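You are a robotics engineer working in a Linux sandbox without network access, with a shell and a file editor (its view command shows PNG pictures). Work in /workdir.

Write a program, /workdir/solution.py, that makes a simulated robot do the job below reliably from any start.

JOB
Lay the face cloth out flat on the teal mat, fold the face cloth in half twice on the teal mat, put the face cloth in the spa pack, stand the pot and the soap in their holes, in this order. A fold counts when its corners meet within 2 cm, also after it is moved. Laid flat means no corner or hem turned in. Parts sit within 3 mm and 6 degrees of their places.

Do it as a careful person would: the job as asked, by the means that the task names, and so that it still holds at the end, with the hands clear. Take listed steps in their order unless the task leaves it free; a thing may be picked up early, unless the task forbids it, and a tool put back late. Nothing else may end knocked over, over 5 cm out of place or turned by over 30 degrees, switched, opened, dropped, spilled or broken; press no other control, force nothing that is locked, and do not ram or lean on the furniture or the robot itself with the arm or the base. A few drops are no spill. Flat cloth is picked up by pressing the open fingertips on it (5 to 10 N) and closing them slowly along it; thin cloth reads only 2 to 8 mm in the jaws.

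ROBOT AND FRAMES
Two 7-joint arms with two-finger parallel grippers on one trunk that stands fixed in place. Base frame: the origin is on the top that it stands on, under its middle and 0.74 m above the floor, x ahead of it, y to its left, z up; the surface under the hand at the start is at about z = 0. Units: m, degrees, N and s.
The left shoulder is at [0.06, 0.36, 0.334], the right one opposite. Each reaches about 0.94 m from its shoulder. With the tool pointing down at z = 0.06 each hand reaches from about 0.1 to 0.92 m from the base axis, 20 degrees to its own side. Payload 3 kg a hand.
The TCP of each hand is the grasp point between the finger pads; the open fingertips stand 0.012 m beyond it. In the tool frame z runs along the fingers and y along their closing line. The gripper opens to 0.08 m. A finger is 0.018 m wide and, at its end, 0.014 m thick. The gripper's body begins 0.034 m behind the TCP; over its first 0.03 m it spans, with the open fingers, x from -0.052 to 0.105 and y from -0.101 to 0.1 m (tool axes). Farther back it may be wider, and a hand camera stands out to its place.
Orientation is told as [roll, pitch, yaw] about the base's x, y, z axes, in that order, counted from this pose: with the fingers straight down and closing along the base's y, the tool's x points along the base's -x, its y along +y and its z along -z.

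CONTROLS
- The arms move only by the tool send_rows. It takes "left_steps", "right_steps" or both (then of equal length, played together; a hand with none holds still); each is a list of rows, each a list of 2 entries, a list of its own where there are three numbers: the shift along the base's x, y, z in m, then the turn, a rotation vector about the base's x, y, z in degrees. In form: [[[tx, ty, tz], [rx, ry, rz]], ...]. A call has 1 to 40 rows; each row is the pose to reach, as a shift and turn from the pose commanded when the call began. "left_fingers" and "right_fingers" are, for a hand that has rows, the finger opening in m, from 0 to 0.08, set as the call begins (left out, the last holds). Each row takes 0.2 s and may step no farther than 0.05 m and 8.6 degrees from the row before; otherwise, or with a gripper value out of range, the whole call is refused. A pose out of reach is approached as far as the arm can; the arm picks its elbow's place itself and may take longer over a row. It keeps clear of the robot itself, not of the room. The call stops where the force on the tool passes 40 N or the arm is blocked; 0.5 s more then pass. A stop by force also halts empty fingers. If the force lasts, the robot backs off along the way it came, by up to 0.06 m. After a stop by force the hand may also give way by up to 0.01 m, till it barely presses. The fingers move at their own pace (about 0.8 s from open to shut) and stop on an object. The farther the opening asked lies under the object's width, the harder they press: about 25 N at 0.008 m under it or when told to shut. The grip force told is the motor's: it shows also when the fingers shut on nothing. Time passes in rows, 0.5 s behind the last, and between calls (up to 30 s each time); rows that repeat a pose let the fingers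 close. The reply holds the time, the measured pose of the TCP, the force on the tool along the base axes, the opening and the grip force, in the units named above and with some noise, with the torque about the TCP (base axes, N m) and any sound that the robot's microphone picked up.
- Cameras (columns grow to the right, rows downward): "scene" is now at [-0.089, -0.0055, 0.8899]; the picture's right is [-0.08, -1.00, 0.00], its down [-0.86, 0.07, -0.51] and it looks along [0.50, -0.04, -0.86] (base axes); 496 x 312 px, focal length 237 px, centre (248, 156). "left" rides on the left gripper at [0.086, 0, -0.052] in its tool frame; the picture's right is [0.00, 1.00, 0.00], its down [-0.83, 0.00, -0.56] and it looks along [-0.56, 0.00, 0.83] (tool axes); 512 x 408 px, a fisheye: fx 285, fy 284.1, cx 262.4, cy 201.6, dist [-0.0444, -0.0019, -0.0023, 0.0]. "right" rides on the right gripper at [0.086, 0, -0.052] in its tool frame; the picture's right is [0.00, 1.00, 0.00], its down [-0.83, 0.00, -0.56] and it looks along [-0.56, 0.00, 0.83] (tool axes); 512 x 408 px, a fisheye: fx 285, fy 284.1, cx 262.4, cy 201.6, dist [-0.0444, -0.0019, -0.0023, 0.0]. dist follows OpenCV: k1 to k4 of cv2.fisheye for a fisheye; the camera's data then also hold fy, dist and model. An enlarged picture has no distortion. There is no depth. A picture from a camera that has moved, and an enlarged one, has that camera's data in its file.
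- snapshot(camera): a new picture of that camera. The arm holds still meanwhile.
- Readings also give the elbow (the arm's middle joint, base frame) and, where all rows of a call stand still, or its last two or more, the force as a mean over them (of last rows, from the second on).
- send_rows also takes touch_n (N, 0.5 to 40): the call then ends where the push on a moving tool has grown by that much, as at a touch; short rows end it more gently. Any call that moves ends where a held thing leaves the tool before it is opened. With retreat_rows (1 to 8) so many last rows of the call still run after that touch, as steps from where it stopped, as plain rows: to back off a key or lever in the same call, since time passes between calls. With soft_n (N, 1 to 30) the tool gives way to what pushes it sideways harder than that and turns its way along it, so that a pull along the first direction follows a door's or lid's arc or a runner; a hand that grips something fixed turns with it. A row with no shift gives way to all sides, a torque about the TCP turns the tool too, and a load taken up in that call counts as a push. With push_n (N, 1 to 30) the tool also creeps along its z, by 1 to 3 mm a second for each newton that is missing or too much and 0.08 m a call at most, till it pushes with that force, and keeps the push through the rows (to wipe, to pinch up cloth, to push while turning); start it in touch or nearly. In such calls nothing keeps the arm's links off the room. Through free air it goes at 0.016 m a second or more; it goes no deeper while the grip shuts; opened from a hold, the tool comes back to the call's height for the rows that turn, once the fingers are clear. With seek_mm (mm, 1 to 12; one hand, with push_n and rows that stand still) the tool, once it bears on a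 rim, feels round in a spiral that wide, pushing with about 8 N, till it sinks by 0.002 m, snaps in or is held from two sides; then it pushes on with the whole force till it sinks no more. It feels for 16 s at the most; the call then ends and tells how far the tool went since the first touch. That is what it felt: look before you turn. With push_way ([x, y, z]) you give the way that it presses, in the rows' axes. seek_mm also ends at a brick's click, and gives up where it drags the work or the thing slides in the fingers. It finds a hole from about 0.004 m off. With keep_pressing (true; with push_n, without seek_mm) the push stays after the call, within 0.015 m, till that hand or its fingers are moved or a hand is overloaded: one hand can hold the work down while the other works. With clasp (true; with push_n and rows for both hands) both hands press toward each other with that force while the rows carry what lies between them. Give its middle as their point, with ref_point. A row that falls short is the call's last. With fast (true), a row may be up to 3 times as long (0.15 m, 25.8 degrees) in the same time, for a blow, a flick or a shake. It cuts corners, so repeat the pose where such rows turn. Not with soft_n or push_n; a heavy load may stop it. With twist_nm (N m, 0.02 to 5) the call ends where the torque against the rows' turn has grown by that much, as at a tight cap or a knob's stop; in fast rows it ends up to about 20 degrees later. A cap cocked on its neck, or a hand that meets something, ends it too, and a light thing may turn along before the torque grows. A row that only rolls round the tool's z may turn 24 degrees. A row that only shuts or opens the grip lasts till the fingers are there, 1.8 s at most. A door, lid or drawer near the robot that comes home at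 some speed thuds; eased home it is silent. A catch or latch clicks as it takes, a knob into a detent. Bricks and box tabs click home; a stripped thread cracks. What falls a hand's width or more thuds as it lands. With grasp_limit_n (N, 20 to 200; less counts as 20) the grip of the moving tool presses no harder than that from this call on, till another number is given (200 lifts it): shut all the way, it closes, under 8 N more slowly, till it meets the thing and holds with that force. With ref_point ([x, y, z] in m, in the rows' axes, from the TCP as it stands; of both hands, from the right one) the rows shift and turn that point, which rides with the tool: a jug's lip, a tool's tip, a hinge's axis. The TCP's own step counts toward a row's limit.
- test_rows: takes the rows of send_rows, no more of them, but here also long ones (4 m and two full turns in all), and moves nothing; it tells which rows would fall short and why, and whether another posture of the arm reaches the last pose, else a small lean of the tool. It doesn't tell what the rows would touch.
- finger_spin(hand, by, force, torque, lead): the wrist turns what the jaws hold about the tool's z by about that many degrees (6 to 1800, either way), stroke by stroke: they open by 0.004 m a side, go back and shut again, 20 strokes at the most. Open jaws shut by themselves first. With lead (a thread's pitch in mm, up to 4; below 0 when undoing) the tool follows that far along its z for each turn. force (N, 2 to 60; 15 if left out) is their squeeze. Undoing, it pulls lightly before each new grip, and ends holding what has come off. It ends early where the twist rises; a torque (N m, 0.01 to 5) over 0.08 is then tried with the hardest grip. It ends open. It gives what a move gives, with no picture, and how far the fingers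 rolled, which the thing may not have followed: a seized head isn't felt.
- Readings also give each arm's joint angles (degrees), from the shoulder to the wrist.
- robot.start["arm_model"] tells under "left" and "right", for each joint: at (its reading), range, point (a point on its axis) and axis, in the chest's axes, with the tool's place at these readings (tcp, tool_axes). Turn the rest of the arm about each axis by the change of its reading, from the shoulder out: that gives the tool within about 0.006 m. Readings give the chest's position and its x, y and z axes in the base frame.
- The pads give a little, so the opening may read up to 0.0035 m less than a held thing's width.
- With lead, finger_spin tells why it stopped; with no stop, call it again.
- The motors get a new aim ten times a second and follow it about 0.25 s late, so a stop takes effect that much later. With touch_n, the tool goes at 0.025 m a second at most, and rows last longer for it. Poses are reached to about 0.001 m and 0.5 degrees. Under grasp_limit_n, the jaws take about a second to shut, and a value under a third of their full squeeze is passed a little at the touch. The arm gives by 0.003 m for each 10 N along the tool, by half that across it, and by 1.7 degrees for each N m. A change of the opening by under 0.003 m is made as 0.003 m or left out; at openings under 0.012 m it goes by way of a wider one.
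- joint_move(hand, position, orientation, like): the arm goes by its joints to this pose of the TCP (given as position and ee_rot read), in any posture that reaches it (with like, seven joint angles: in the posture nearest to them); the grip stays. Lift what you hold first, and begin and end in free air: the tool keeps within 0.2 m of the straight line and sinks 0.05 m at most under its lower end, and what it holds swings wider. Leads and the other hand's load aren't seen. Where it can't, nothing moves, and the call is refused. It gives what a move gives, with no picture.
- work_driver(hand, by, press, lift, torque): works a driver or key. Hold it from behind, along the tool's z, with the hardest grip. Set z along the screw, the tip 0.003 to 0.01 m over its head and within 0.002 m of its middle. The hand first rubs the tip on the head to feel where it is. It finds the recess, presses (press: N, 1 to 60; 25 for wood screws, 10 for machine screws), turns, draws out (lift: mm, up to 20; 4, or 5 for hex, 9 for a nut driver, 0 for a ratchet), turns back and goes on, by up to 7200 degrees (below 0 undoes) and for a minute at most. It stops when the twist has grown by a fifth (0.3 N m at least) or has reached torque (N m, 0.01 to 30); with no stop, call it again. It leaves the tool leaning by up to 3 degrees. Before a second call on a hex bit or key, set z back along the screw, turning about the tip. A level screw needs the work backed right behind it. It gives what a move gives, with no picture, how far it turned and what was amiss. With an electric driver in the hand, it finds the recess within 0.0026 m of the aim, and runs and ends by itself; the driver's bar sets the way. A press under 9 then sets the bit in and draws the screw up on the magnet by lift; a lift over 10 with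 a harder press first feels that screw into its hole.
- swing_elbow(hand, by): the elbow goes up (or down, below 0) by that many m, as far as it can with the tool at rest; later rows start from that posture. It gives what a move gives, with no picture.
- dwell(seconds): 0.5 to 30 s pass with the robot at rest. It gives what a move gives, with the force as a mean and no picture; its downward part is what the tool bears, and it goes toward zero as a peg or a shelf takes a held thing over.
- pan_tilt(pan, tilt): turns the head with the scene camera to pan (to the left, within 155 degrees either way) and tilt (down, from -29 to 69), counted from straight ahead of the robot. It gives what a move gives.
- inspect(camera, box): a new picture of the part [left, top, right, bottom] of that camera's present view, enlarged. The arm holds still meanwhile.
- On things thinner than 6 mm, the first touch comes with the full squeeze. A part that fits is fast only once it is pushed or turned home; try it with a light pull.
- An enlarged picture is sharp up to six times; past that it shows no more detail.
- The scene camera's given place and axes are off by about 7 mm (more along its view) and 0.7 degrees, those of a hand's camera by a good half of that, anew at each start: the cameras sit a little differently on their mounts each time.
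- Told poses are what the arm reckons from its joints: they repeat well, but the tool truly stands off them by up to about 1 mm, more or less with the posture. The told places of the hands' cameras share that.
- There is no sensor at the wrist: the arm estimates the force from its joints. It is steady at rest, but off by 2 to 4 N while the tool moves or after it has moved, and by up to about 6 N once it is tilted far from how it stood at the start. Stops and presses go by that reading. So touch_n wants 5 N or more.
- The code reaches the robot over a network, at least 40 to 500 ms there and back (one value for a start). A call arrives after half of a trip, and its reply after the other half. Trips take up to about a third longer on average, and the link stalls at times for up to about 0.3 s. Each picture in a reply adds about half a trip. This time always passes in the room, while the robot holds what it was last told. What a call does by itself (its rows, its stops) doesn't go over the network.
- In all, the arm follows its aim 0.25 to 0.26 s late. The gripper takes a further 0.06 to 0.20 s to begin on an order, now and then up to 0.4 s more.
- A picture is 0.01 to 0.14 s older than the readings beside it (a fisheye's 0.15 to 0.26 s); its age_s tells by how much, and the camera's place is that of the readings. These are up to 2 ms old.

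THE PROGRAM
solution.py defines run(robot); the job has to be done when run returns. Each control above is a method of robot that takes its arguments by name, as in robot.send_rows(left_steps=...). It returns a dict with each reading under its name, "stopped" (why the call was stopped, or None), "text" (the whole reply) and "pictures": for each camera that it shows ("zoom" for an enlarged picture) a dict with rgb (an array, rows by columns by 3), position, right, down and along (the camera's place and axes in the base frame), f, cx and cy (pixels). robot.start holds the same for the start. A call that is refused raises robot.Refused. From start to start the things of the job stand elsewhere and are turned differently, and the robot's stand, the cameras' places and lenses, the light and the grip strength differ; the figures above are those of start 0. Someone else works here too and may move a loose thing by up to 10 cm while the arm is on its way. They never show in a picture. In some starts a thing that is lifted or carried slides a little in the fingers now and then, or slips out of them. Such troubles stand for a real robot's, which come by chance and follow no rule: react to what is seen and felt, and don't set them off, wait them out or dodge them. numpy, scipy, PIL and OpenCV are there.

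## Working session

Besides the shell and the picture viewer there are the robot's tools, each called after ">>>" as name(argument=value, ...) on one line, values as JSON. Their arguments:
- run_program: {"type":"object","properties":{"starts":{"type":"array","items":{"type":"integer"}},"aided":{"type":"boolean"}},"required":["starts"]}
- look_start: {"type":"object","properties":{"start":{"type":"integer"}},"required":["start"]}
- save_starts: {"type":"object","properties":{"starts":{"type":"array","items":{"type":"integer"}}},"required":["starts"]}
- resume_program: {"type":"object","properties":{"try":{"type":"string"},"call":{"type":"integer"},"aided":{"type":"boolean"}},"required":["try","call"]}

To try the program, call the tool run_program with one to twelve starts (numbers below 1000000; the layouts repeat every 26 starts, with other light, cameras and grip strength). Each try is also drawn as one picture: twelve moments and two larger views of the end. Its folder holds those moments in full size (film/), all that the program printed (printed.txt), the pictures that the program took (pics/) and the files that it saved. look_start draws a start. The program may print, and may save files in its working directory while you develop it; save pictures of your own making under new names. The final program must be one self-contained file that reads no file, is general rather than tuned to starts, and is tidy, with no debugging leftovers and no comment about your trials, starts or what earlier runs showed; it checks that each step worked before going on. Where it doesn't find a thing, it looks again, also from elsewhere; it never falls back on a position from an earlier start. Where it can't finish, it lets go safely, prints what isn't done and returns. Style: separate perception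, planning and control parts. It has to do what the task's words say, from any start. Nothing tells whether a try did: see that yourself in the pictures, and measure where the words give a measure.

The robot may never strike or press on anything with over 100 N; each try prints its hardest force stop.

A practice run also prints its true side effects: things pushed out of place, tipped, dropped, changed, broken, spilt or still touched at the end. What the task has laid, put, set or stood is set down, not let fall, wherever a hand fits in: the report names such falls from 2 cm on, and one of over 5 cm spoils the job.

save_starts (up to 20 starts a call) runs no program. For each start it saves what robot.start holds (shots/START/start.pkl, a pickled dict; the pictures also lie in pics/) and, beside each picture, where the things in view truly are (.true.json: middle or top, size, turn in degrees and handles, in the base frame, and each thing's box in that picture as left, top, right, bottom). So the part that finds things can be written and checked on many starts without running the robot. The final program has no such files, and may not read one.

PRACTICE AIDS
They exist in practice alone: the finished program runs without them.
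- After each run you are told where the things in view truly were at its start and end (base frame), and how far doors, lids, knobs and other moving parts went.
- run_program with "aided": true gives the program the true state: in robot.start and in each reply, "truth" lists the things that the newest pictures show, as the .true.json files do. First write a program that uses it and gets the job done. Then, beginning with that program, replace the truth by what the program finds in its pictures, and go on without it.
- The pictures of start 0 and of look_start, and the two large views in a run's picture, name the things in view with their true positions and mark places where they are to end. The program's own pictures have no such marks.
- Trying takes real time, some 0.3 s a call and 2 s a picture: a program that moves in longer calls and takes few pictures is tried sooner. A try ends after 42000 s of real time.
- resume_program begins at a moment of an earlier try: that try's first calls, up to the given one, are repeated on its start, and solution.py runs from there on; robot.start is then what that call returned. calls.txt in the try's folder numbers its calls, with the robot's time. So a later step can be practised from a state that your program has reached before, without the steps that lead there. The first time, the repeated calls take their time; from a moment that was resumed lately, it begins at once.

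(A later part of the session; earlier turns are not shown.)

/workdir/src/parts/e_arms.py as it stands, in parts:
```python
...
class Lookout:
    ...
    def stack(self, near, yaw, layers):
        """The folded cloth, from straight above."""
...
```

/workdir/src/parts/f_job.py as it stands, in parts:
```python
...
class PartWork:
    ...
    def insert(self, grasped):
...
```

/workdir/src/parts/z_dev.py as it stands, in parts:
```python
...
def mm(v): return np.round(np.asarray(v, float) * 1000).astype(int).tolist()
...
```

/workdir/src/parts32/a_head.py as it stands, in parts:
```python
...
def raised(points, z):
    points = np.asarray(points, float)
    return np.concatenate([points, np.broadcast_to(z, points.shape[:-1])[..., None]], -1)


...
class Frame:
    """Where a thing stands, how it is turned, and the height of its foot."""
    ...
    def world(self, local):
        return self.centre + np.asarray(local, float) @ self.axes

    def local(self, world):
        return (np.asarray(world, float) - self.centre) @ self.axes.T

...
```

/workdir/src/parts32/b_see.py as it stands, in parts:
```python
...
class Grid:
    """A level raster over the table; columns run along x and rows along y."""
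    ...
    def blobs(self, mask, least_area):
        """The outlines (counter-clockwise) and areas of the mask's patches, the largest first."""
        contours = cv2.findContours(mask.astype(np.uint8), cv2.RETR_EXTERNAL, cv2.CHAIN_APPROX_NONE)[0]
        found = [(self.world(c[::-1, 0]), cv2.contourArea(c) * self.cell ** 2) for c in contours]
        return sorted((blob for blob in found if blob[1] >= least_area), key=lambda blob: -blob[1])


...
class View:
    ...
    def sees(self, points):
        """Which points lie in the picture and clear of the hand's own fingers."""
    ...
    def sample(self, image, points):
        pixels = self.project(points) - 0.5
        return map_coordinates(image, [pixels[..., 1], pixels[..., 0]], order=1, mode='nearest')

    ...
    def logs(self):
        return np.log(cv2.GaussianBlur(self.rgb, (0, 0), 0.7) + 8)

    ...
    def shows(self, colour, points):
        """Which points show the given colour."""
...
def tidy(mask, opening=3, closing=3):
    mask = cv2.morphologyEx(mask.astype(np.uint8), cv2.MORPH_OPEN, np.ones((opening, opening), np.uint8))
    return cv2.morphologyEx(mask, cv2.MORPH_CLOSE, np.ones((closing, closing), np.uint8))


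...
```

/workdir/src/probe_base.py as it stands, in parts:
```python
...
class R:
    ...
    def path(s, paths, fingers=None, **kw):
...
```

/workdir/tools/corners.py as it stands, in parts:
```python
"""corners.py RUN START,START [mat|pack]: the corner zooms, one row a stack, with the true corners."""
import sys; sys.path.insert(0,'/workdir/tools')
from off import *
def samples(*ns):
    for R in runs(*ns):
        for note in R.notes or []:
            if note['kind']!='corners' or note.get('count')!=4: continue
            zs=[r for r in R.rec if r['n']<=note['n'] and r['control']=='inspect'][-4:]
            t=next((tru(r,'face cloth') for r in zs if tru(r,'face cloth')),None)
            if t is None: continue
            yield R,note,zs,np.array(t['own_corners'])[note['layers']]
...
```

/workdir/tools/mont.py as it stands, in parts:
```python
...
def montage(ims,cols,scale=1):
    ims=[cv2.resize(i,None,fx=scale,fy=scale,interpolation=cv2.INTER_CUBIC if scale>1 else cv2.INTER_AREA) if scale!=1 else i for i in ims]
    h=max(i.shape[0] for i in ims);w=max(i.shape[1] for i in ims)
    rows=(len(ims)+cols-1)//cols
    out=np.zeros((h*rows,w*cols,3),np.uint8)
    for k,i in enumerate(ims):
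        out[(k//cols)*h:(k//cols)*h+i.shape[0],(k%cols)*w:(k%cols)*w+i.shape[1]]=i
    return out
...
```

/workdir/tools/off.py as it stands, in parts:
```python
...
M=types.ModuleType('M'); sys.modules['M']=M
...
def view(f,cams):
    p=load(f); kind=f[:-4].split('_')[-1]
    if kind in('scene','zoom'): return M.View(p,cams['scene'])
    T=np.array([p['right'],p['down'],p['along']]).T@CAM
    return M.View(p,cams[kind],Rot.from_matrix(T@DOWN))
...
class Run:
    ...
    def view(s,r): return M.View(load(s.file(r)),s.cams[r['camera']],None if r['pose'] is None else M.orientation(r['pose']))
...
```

View /workdir/view/m1.png

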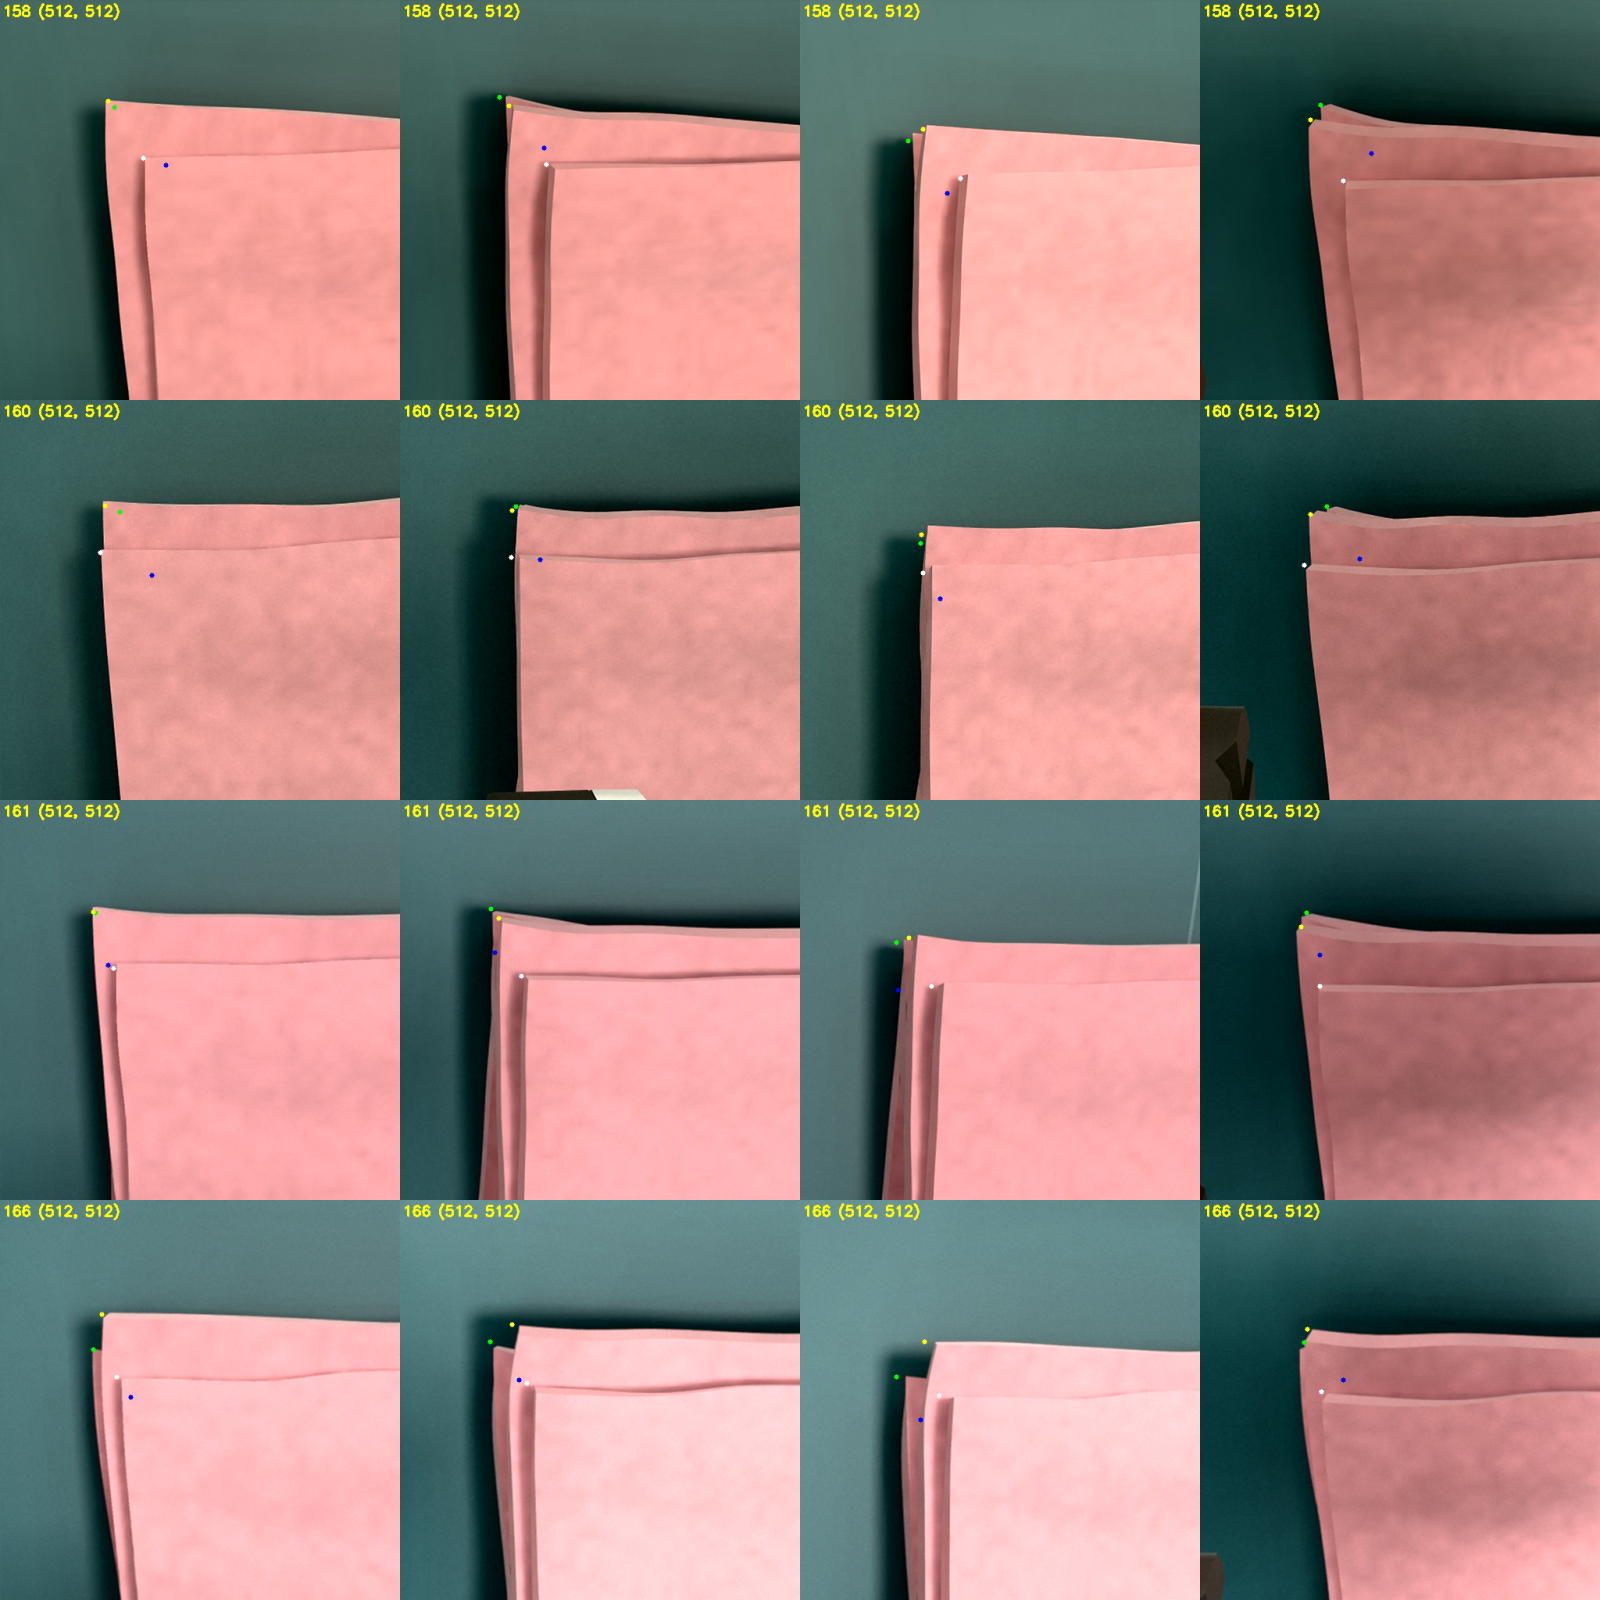

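View /workdir/view/m.png

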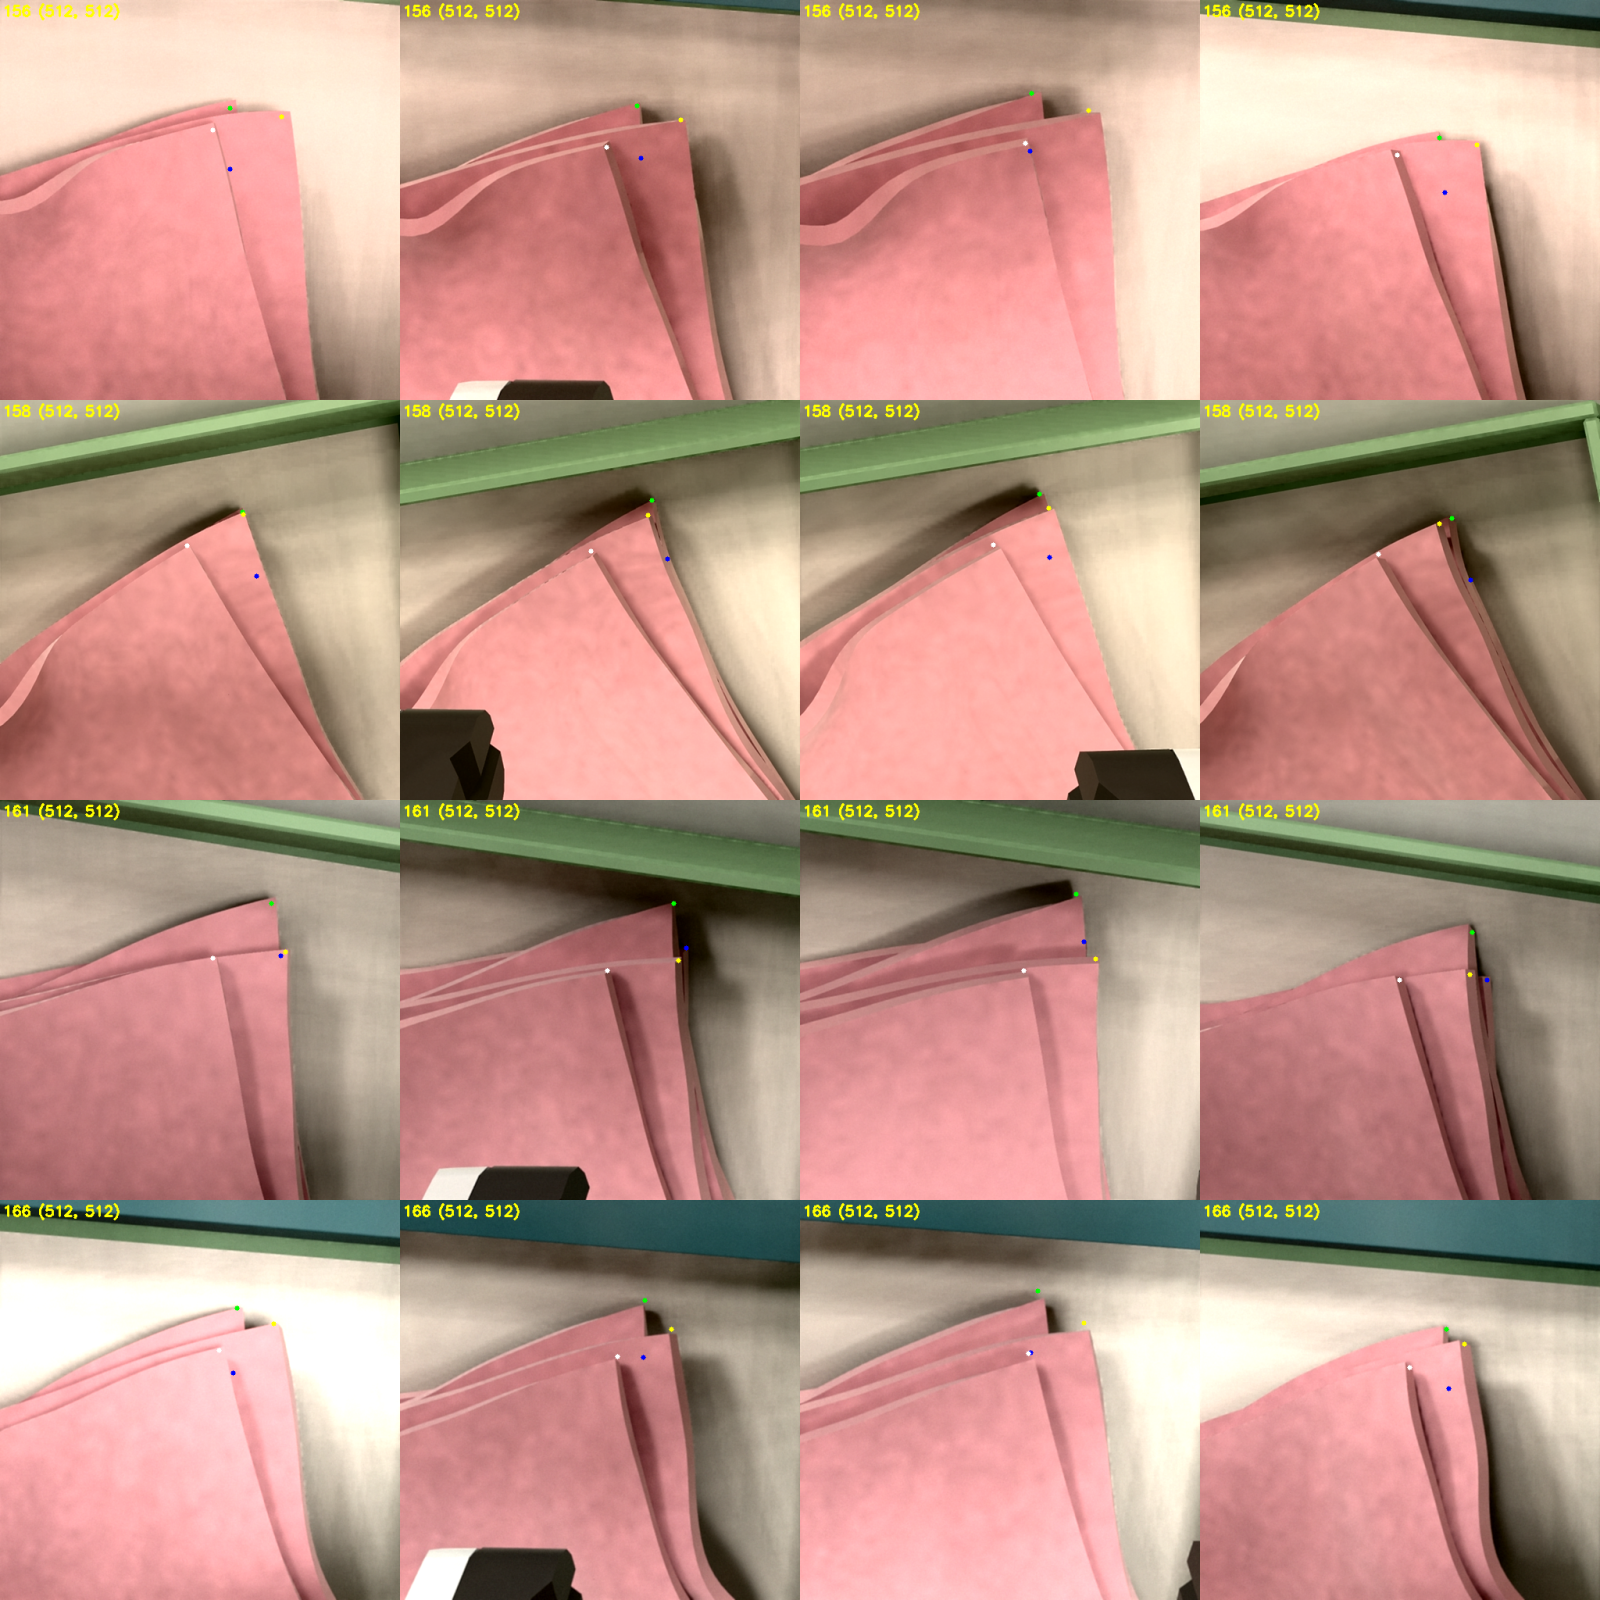

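```bash
cd /workdir; for r in 027 032 034; do for d in runs/${r}_start*; do grep -E "VAR stow|LAY (ready|stowed)" $d/log.txt | sed "s/^.\{12\}/${d#runs/} /" | cut -c1-150; done; done | head -90; for d in runs/027_start*; do grep -E "VAR|LAY|SQ" $d/log.txt | grep -A1 -B1 -i "stow" | sed "s/^.\{12\}/${d#runs/} /" | cut -c1-150; done | head -50
```

```text
027_start52 LAY stowed top 52 x [-18, 0, 3, -2] u [-64, 0, 0, -10] z [6, 7, 12, 23] S 68
027_start53 LAY stowed top 62 x [-16, 0, 0, -6] u [-5, 0, 36, 20] z [7, 7, 10, 34] S 44
027_start53 LAY stowed top 61 x [-19, 0, 0, -3] u [-28, 0, 29, 12] z [7, 7, 18, 37] S 60
027_start54 LAY stowed top 61 x [-15, 0, -2, -7] u [-21, 0, 44, 28] z [7, 7, 9, 26] S 67
027_start55 LAY stowed top 56 x [-12, 0, -4, -12] u [-22, 0, 21, 10] z [7, 7, 14, 43] S 44
027_start56 LAY stowed top 58 x [-30, 0, -5, -12] u [-30, 0, 0, -13] z [6, 7, 24, 36] S 42
027_start57 LAY stowed top 57 x [-4, 0, -10, -10] u [-27, 0, 27, 4] z [12, 7, 23, 32] S 54
027_start57 LAY stowed top 63 x [-11, 0, -7, -10] u [-27, 0, 7, 4] z [7, 7, 8, 27] S 34
027_start58 LAY stowed top 59 x [-18, 0, -9, -13] u [-17, 0, 40, 32] z [7, 7, 7, 21] S 58
027_start58 LAY stowed top 64 x [6, 0, -1, -12] u [-44, 0, 8, -3] z [7, 7, 15, 20] S 53
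027_start59 LAY stowed top 48 x [-16, 0, -8, -13] u [-19, 0, 33, 25] z [7, 7, 12, 28] S 53
027_start59 LAY stowed top 69 x [-18, 0, 2, -2] u [-23, 0, 29, 12] z [7, 7, 15, 26] S 55
027_start60 LAY stowed top 58 x [-16, 0, 3, 3] u [-18, 0, 49, 38] z [7, 7, 14, 27] S 70
027_start61 LAY stowed top 56 x [-19, 0, -4, -11] u [-41, 0, 22, 4] z [9, 7, 20, 28] S 65
027_start61 LAY stowed top 50 x [-21, 0, -2, -5] u [-9, 0, 43, 27] z [7, 7, 7, 24] S 55
027_start62 LAY stowed top 71 x [-7, 0, -6, -10] u [-9, 0, 37, 29] z [7, 7, 11, 29] S 46
027_start62 LAY stowed top 59 x [-9, 0, -6, -12] u [-27, 0, 5, -1] z [7, 8, 12, 22] S 32
027_start64 LAY stowed top 73 x [-14, 0, -6, -17] u [-7, 0, 34, 21] z [7, 7, 18, 40] S 41
032_start104 LAY ready   top 36 at [82, 79] x [-8, 0, -2, -28] u [-13, 0, -1, -8] z [3, 5, 16, 21] S 29
032_start104 LAY stowed  top 45 at [82, 78] x [-21, 0, -2, -24] u [-5, 0, -3, -20] z [7, 7, 17, 26] S 31
032_start105 LAY ready   top 36 at [76, 77] x [-11, 0, 3, 1] u [-3, 0, 1, -16] z [3, 5, 14, 20] S 17
032_start105 LAY stowed  top 45 at [76, 70] x [-12, 0, -1, -2] u [-6, 0, 0, -19] z [7, 9, 19, 24] S 19
032_start106 LAY ready   top 33 at [74, 69] x [-11, 0, -1, -2] u [-6, 0, 5, -1] z [3, 6, 13, 21] S 15
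032_start106 LAY stowed  top 44 at [78, 63] x [-13, 0, -6, -8] u [-4, 0, 15, -1] z [7, 9, 18, 27] S 20
032_start107 LAY ready   top 35 at [76, 78] x [-11, 0, 0, -3] u [-4, 0, 0, -17] z [3, 5, 14, 21] S 17
032_start107 LAY stowed  top 43 at [77, 74] x [-12, 0, -4, -11] u [0, 0, -1, -16] z [7, 10, 19, 25] S 19
032_start108 LAY ready   top 32 at [71, 76] x [-11, 0, 6, 7] u [-7, 0, 1, -12] z [3, 5, 13, 19] S 19
032_start109 LAY ready   top 36 at [75, 73] x [-14, 0, 0, -2] u [-3, 0, -1, -14] z [3, 4, 18, 22] S 16
032_start109 LAY stowed  top 51 at [80, 71] x [-18, 0, -8, -7] u [-4, 0, -3, -17] z [7, 7, 22, 25] S 18
032_start110 LAY ready   top 33 at [73, 71] x [-12, 0, 3, 3] u [-5, 0, 10, -9] z [3, 4, 19, 20] S 21
032_start110 LAY stowed  top 50 at [76, 64] x [-9, 0, -4, -2] u [-6, 0, 15, -6] z [7, 10, 24, 25] S 21
032_start112 LAY ready   top 33 at [66, 80] x [-11, 0, -1, 0] u [-7, 0, 0, -22] z [3, 8, 14, 26] S 22
032_start112 LAY stowed  top 50 at [71, 75] x [-15, 0, -3, 2] u [-4, 0, 2, -27] z [7, 8, 18, 29] S 29
032_start113 LAY ready   top 35 at [72, 79] x [-12, 0, 3, 2] u [-7, 0, -1, -14] z [3, 5, 13, 19] S 16
032_start113 LAY stowed  top 40 at [81, 69] x [-18, 0, -4, -7] u [4, 0, 1, -13] z [8, 7, 18, 24] S 20
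032_start114 LAY ready   top 35 at [73, 75] x [-12, 0, -2, -4] u [-7, 0, 2, -11] z [3, 5, 12, 20] S 14
032_start114 LAY stowed  top 40 at [80, 75] x [-16, 0, -7, -12] u [3, 0, 1, -14] z [7, 7, 19, 26] S 18
032_start116 LAY ready   top 35 at [75, 82] x [-13, 0, 1, 0] u [-7, 0, -4, -19] z [3, 3, 18, 21] S 19
034_start130 LAY ready   top 30 at [72, 66] x [-9, 0, -1, 2] u [-15, 0, 20, 2] z [3, 3, 7, 16] S 36
034_start130 LAY stowed  top 43 at [71, 52] x [-12, 0, -1, 6] u [-9, 0, 24, 3] z [7, 7, 10, 20] S 35
034_start131 LAY ready   top 34 at [70, 81] x [-7, 0, 5, -3] u [-16, 0, -7, -11] z [3, 3, 20, 24] S 17
034_start131 LAY stowed  top 45 at [76, 78] x [-45, 0, 2, 0] u [-3, 0, -15, -27] z [7, 7, 16, 19] S 50
034_start132 LAY ready   top 30 at [78, 70] x [0, 0, -6, -12] u [-17, 0, 4, 5] z [3, 3, 10, 16] S 25
034_start132 LAY stowed  top 42 at [80, 73] x [-11, 0, -11, -10] u [-16, 0, 4, -9] z [7, 7, 16, 24] S 20
034_start133 LAY ready   top 35 at [76, 81] x [-5, 0, 1, -2] u [-16, 0, -6, -21] z [3, 3, 14, 21] S 21
034_start133 LAY stowed  top 50 at [78, 74] x [-13, 0, -6, -5] u [-10, 0, -3, -20] z [7, 7, 19, 25] S 21
034_start134 LAY ready   top 37 at [77, 80] x [-11, 0, -2, -4] u [-11, 0, -4, -19] z [3, 17, 23, 24] S 19
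034_start134 LAY stowed  top 42 at [79, 69] x [-21, 0, -6, -3] u [1, 0, -2, -22] z [8, 20, 26, 25] S 29
034_start135 LAY ready   top 36 at [76, 61] x [-7, 0, -3, -2] u [-9, 0, 21, 7] z [3, 8, 8, 27] S 30
034_start135 LAY stowed  top 41 at [73, 51] x [-6, 0, -3, 1] u [-10, 0, 23, 7] z [7, 11, 10, 31] S 33
034_start136 LAY ready   top 38 at [67, 78] x [-5, 0, 11, 8] u [-17, 0, -7, -6] z [3, 3, 10, 17] S 19
034_start136 LAY stowed  top 42 at [63, 76] x [-12, 0, 10, 21] u [-10, 0, -13, -32] z [7, 7, 14, 13] S 39
034_start137 LAY ready   top 46 at [69, 73] x [-11, 0, 6, 0] u [-12, 0, -44, -67] z [3, 3, 37, 26] S 67
034_start139 LAY ready   top 36 at [76, 72] x [-9, 0, 0, -10] u [-16, 0, 4, 1] z [3, 3, 11, 19] S 22
034_start139 LAY stowed  top 41 at [77, 73] x [-26, 0, -5, -8] u [-8, 0, -1, -13] z [7, 7, 17, 24] S 27
034_start140 LAY ready   top 51 at [71, 68] x [-13, 0, 0, -2] u [-10, 0, -11, -65] z [3, 3, 51, 29] S 65
034_start142 LAY ready   top 49 at [71, 66] x [-13, 0, -1, -3] u [-8, 0, 2, -34] z [3, 3, 48, 48] S 36
034_start142 LAY stowed  top 45 at [81, 51] x [-17, 0, -16, -6] u [9, 0, 35, 1] z [7, 7, 10, 25] S 39
027_start52 LAY turned top 37 x [-7, 0, -1, -8] u [-11, 0, -1, -9] z [3, 6, 13, 22] S 13
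027_start52 LAY stowed top 52 x [-18, 0, 3, -2] u [-64, 0, 0, -10] z [6, 7, 12, 23] S 68
027_start52 VAR fold1 2103 skew seen -6 true -4 bias moving/still [3.  4.5] sweep 32
027_start53 LAY turned top 39 x [-15, 0, -1, -9] u [-4, 0, 2, -16] z [3, 3, 20, 23] S 20
027_start53 LAY stowed top 62 x [-16, 0, 0, -6] u [-5, 0, 36, 20] z [7, 7, 10, 34] S 44
027_start53 VAR fold1 0321 skew seen -15 true -13 bias moving/still [-3.  3.] sweep 28
--
027_start53 LAY turned top 39 x [-13, 0, -1, -9] u [-8, 0, -7, -30] z [3, 6, 23, 32] S 31
027_start53 LAY stowed top 61 x [-19, 0, 0, -3] u [-28, 0, 29, 12] z [7, 7, 18, 37] S 60
027_start54 LAY turned top 43 x [-10, 0, -3, -7] u [-2, 0, 2, -18] z [3, 6, 18, 25] S 20
027_start54 LAY stowed top 61 x [-15, 0, -2, -7] u [-21, 0, 44, 28] z [7, 7, 9, 26] S 67
027_start55 LAY turned top 41 x [-12, 0, -1, -8] u [-4, 0, -8, -29] z [3, 7, 13, 20] S 30
027_start55 LAY stowed top 56 x [-12, 0, -4, -12] u [-22, 0, 21, 10] z [7, 7, 14, 43] S 44
027_start56 LAY turned top 42 x [-15, 0, -3, -9] u [-4, 0, -2, -20] z [3, 3, 16, 21] S 22
027_start56 LAY stowed top 58 x [-30, 0, -5, -12] u [-30, 0, 0, -13] z [6, 7, 24, 36] S 42
027_start56 VAR fold1 0123 skew seen -15 true -12 bias moving/still [-3.   4.5] sweep 32
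027_start57 LAY turned top 45 x [0, 0, -5, -10] u [-12, 0, -9, -30] z [3, 5, 15, 26] S 31
027_start57 LAY stowed top 57 x [-4, 0, -10, -10] u [-27, 0, 27, 4] z [12, 7, 23, 32] S 54
027_start57 VAR fold1 1032 skew seen 2 true 3 bias moving/still [0.  4.5] sweep 28
--
027_start57 LAY turned top 40 x [-9, 0, -2, -8] u [-8, 0, -7, -16] z [3, 8, 15, 22] S 18
027_start57 LAY stowed top 63 x [-11, 0, -7, -10] u [-27, 0, 7, 4] z [7, 7, 8, 27] S 34
027_start58 LAY turned top 38 x [-16, 0, -5, -11] u [-10, 0, -2, -11] z [3, 5, 12, 21] S 19
027_start58 LAY stowed top 59 x [-18, 0, -9, -13] u [-17, 0, 40, 32] z [7, 7, 7, 21] S 58
027_start58 VAR fold1 2301 skew seen -9 true -6 bias moving/still [3.  4.5] sweep 32
--
027_start58 LAY turned top 45 x [4, 0, 3, -4] u [-15, 0, 5, -12] z [3, 6, 19, 22] S 19
027_start58 LAY stowed top 64 x [6, 0, -1, -12] u [-44, 0, 8, -3] z [7, 7, 15, 20] S 53
027_start59 LAY turned top 42 x [-13, 0, -4, -12] u [-9, 0, -1, -11] z [3, 3, 14, 24] S 16
027_start59 LAY stowed top 48 x [-16, 0, -8, -13] u [-19, 0, 33, 25] z [7, 7, 12, 28] S 53
027_start59 VAR fold1 3210 skew seen 9 true 7 bias moving/still [-3.  3.] sweep 28
--
027_start59 LAY turned top 40 x [-9, 0, 1, -6] u [-9, 0, -5, -24] z [3, 9, 19, 28] S 25
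027_start59 LAY stowed top 69 x [-18, 0, 2, -2] u [-23, 0, 29, 12] z [7, 7, 15, 26] S 55
027_start60 LAY turned top 36 x [0, 0, -3, -8] u [-10, 0, 3, -7] z [3, 8, 22, 23] S 13
027_start60 LAY stowed top 58 x [-16, 0, 3, 3] u [-18, 0, 49, 38] z [7, 7, 14, 27] S 70
027_start60 VAR fold1 2103 skew seen -14 true -12 bias moving/still [-3.  3.] sweep 28
027_start61 LAY turned top 42 x [-10, 0, -4, -11] u [-9, 0, -2, -23] z [3, 8, 14, 21] S 25
027_start61 LAY stowed top 56 x [-19, 0, -4, -11] u [-41, 0, 22, 4] z [9, 7, 20, 28] S 65
027_start61 VAR fold1 0321 skew seen -11 true -10 bias moving/still [3. 3.] sweep 0
--
027_start61 LAY turned top 37 x [-14, 0, 2, -5] u [-5, 0, 13, -4] z [3, 3, 15, 24] S 24
027_start61 LAY stowed top 50 x [-21, 0, -2, -5] u [-9, 0, 43, 27] z [7, 7, 7, 24] S 55
027_start62 LAY turned top 46 x [0, 0, -6, -11] u [-9, 0, -2, -16] z [3, 6, 13, 23] S 20
027_start62 LAY stowed top 71 x [-7, 0, -6, -10] u [-9, 0, 37, 29] z [7, 7, 11, 29] S 46
027_start62 VAR fold1 1032 skew seen 13 true 13 bias moving/still [-3.   4.5] sweep 32
--
027_start62 LAY turned top 39 x [-11, 0, -2, -9] u [-11, 0, -7, -12] z [3, 11, 16, 22] S 16
027_start62 LAY stowed top 59 x [-9, 0, -6, -12] u [-27, 0, 5, -1] z [7, 8, 12, 22] S 32
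027_start64 LAY turned top 49 x [-5, 0, -8, -20] u [-10, 0, -12, -25] z [3, 7, 17, 22] S 32
```

```bash
cd /workdir; cat > /tmp/e.py <<'E'
import sys; sys.path.insert(0,'/workdir/tools')
from corners import *
from scipy.ndimage import gaussian_gradient_magnitude as ggm
ims=[]
for R,note,zs,q in samples(34,35):
    side=note['hands']['left']; tip=note['tips']['left']; f=M.Frame(tip,note['yaw'])
    g=M.Grid((-0.052,0.014),(-0.052,0.014),0.00025); pts=M.raised(f.world(g.xy*(1,side)),note['top']+0.001 if note['top']<0.025 else 0.027)
    V=[R.view(r) for r in zs]
    E=[ggm(v.sample(v.logs[...,1],pts),1.2)*4*v.sees(pts) for v in V]
    e=np.max(E,0); im=cv2.cvtColor(np.clip(e*1500,0,255).astype(np.uint8),cv2.COLOR_GRAY2BGR)
    for i,p in enumerate((f.local(q[:,:2])*(1,side)-g.xy[0,0])/g.cell): cv2.circle(im,tuple(int(x) for x in p),3,[(255,0,0),(0,255,0),(0,255,255),(0,0,255)][i],-1)
    cv2.putText(im,'%d %s'%(R.start,'pack' if note['top']>0.025 else ''),(3,15),0,0.5,(0,255,255),1); ims.append(im)
print(len(ims))
cv2.imwrite('/workdir/view/m.png',montage(ims,7))
E
python3 /tmp/e.py
```

```text
34
```

View /workdir/view/m.png

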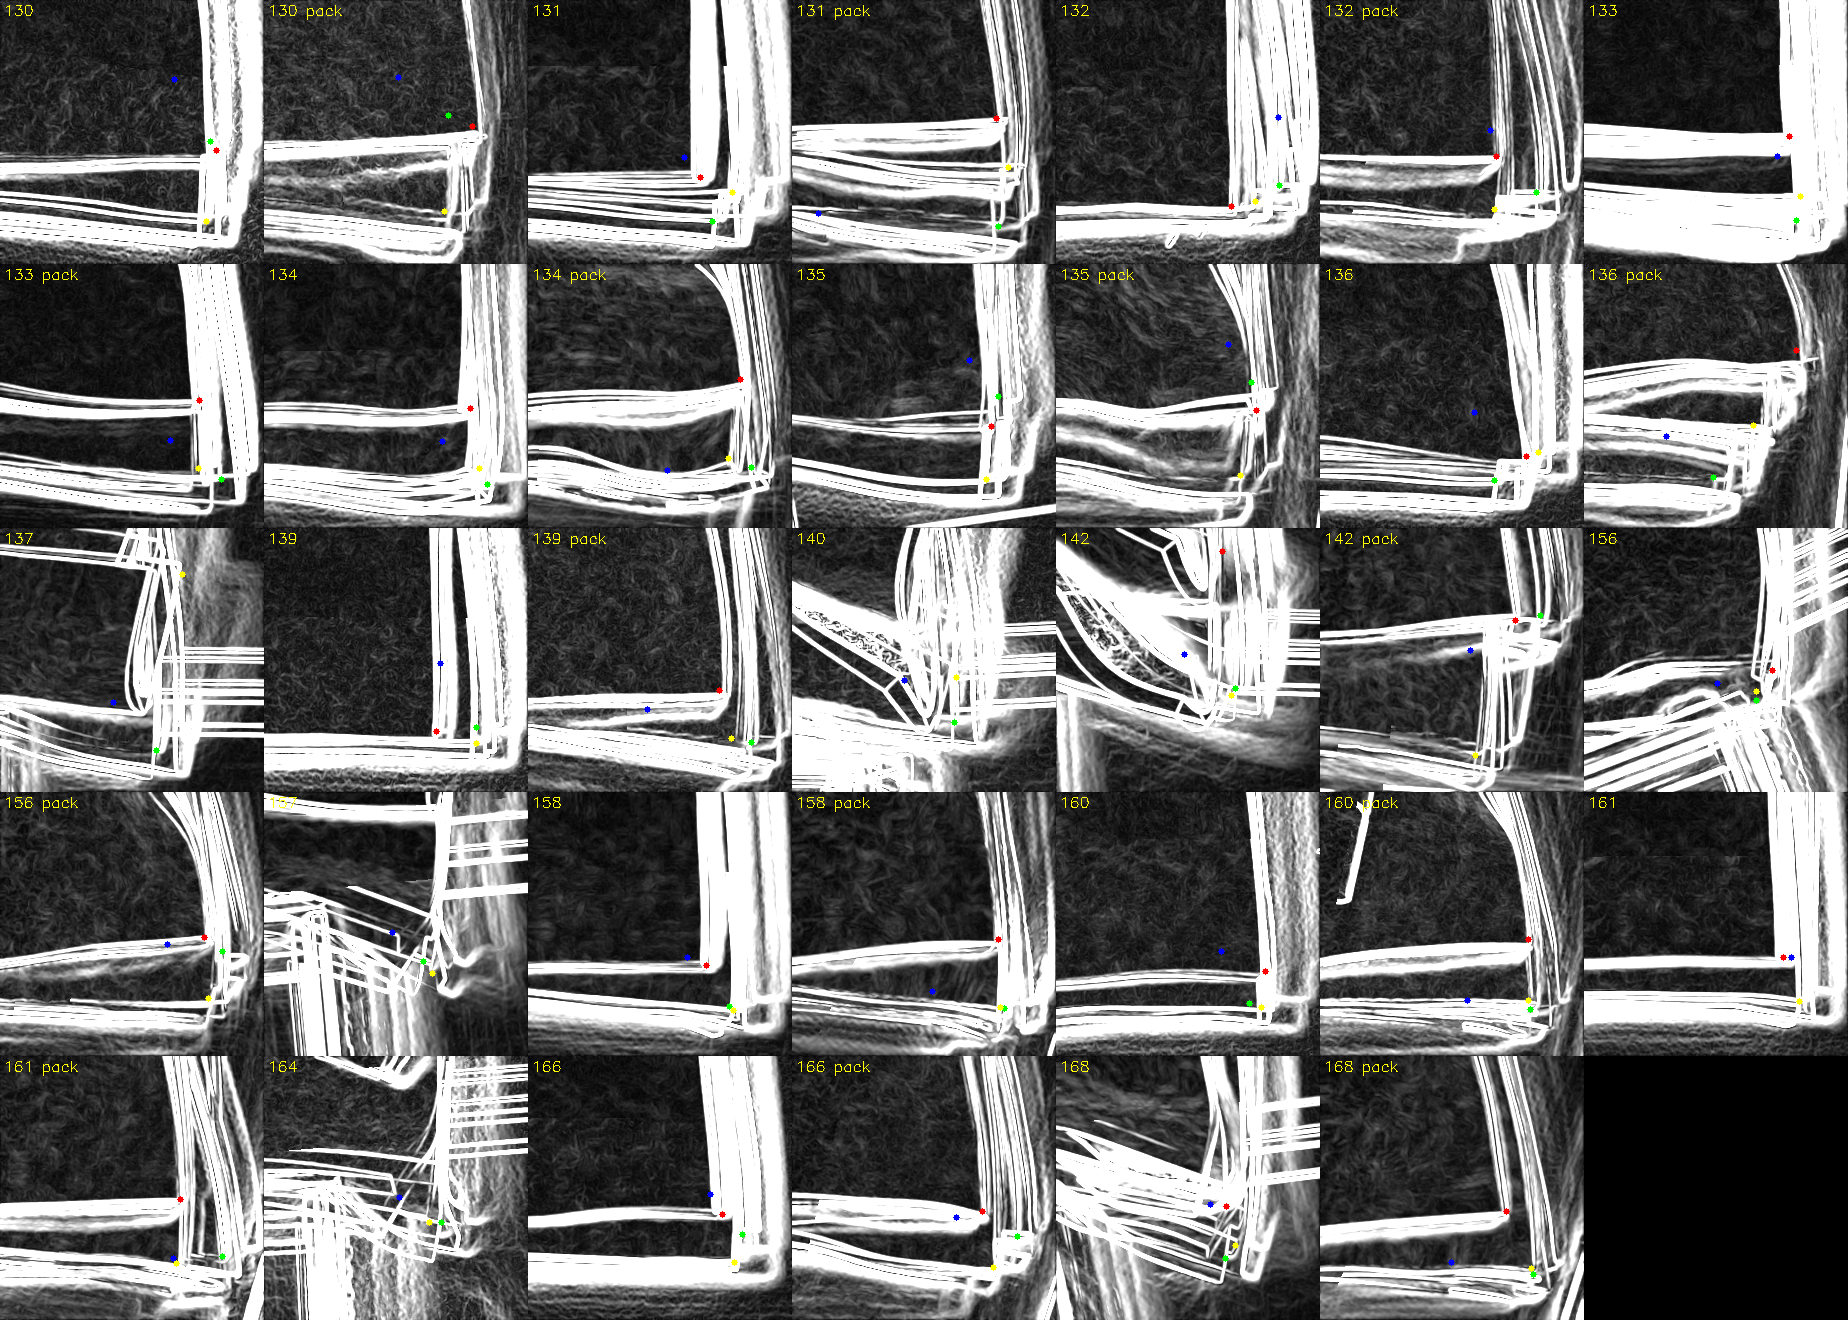

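```bash
cd /workdir; cat > /tmp/e.py <<'E'
import sys; sys.path.insert(0,'/workdir/tools')
from corners import *
from scipy.ndimage import gaussian_gradient_magnitude as ggm
ims=[]; U=M.unit
for R,note,zs,q in samples(34,35):
    side=note['hands']['left']; tip=note['tips']['left']; f=M.Frame(tip,note['yaw']); pack=note['top']>0.025; floor=0.004*pack
    g=M.Grid((-0.055,0.015),(-0.055,0.015),0.00025); P=lambda z:M.raised(f.world(g.xy*(1,side)),z)
    V=[R.view(r) for r in zs]; pts=P(floor+0.023)
    e=np.max([ggm(v.sample(v.logs[...,1],pts),1.2)*4*v.sees(pts) for v in V],0)
    free=M.tidy(e<0.085,9,1); B=g.blobs(free,0.0004); top=min(B,key=lambda b:b[0].sum(1).min())[0] if B else np.array([[-.055,-.055]])
    ext=lambda pts,a:pts[np.argmax(pts@U(a))]
    p4=ext(top,45)
    def hull(vs,z):
        m=np.all([v.shows('pink',P(z))|~v.sees(P(z)) for v in vs],0); m=M.tidy(m,5,5); return m,g.blobs(m,0.0004)[0][0]
    m0,sil=hull(V[:1],floor+0.012); m1,low=hull(V,floor+0.005)
    t=f.local(q[:,:2])*(1,side); mm=lambda v:np.round(v*1000).astype(int).tolist()
    im=np.stack([m0*80,m1*80,np.clip(e*600,0,160)],-1).astype(np.uint8)
    px=lambda p:tuple(int(x) for x in (p-g.xy[0,0])/g.cell)
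    for i,p in enumerate(t): cv2.circle(im,px(p),3,[(255,0,0),(0,255,0),(0,255,255),(0,0,255)][i],-1)
    for p in (p4,ext(sil,25),ext(sil,65)): cv2.circle(im,px(p),5,(255,255,255),1)
    for p in (ext(low,20),ext(low,70)): cv2.drawMarker(im,px(p),(255,255,255),0,9)
    print(R.start,'pack' if pack else 'mat ','p4 err',mm(p4-t[3]),'z',mm(q[:,2]))
    cv2.putText(im,'%d %s'%(R.start,'pack' if pack else ''),(3,15),0,0.5,(0,255,255),1); ims.append(cv2.resize(im,None,fx=.9,fy=.9))
cv2.imwrite('/workdir/view/m.png',montage(ims,7))
E
python3 /tmp/e.py
```

```text
130 mat  p4 err [-3, 0] z [3, 3, 7, 16]
130 pack p4 err [1, 1] z [7, 7, 10, 20]
131 mat  p4 err [-3, -2] z [3, 3, 20, 24]
131 pack p4 err [0, -1] z [7, 7, 16, 19]
132 mat  p4 err [-1, 0] z [3, 3, 10, 16]
132 pack p4 err [-1, -1] z [7, 7, 16, 24]
133 mat  p4 err [-2, -1] z [3, 3, 14, 21]
133 pack p4 err [-2, -1] z [7, 7, 19, 25]
134 mat  p4 err [-4, -2] z [3, 17, 23, 24]
134 pack p4 err [0, 0] z [8, 20, 26, 25]
135 mat  p4 err [-3, -5] z [3, 8, 8, 27]
135 pack p4 err [-2, -5] z [7, 11, 10, 31]
136 mat  p4 err [-1, 0] z [3, 3, 10, 17]
136 pack p4 err [0, 2] z [7, 7, 14, 13]
137 mat  p4 err [-8, 56] z [3, 3, 37, 26]
139 mat  p4 err [-2, 1] z [3, 3, 11, 19]
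139 pack p4 err [0, 0] z [7, 7, 17, 24]
140 mat  p4 err [-13, 37] z [3, 3, 51, 29]
142 mat  p4 err [25, 61] z [3, 3, 48, 48]
142 pack p4 err [-1, -2] z [7, 7, 10, 25]
156 mat  p4 err [-5, -5] z [3, 4, 14, 33]
156 pack p4 err [0, -1] z [7, 7, 13, 25]
157 mat  p4 err [-7, 64] z [3, 6, 45, 27]
158 mat  p4 err [-2, -2] z [3, 4, 16, 22]
158 pack p4 err [-1, 0] z [7, 7, 17, 23]
160 mat  p4 err [-2, 0] z [3, 5, 13, 19]
160 pack p4 err [-1, 0] z [7, 7, 17, 22]
161 mat  p4 err [-3, -1] z [3, 6, 15, 21]
161 pack p4 err [-1, -1] z [8, 9, 21, 25]
164 mat  p4 err [-14, 49] z [3, 5, 48, 31]
166 mat  p4 err [-4, -2] z [3, 6, 17, 21]
166 pack p4 err [-1, -1] z [7, 7, 19, 23]
168 mat  p4 err [-7, -10] z [3, 5, 36, 37]
168 pack p4 err [-2, 0] z [7, 7, 16, 24]
```

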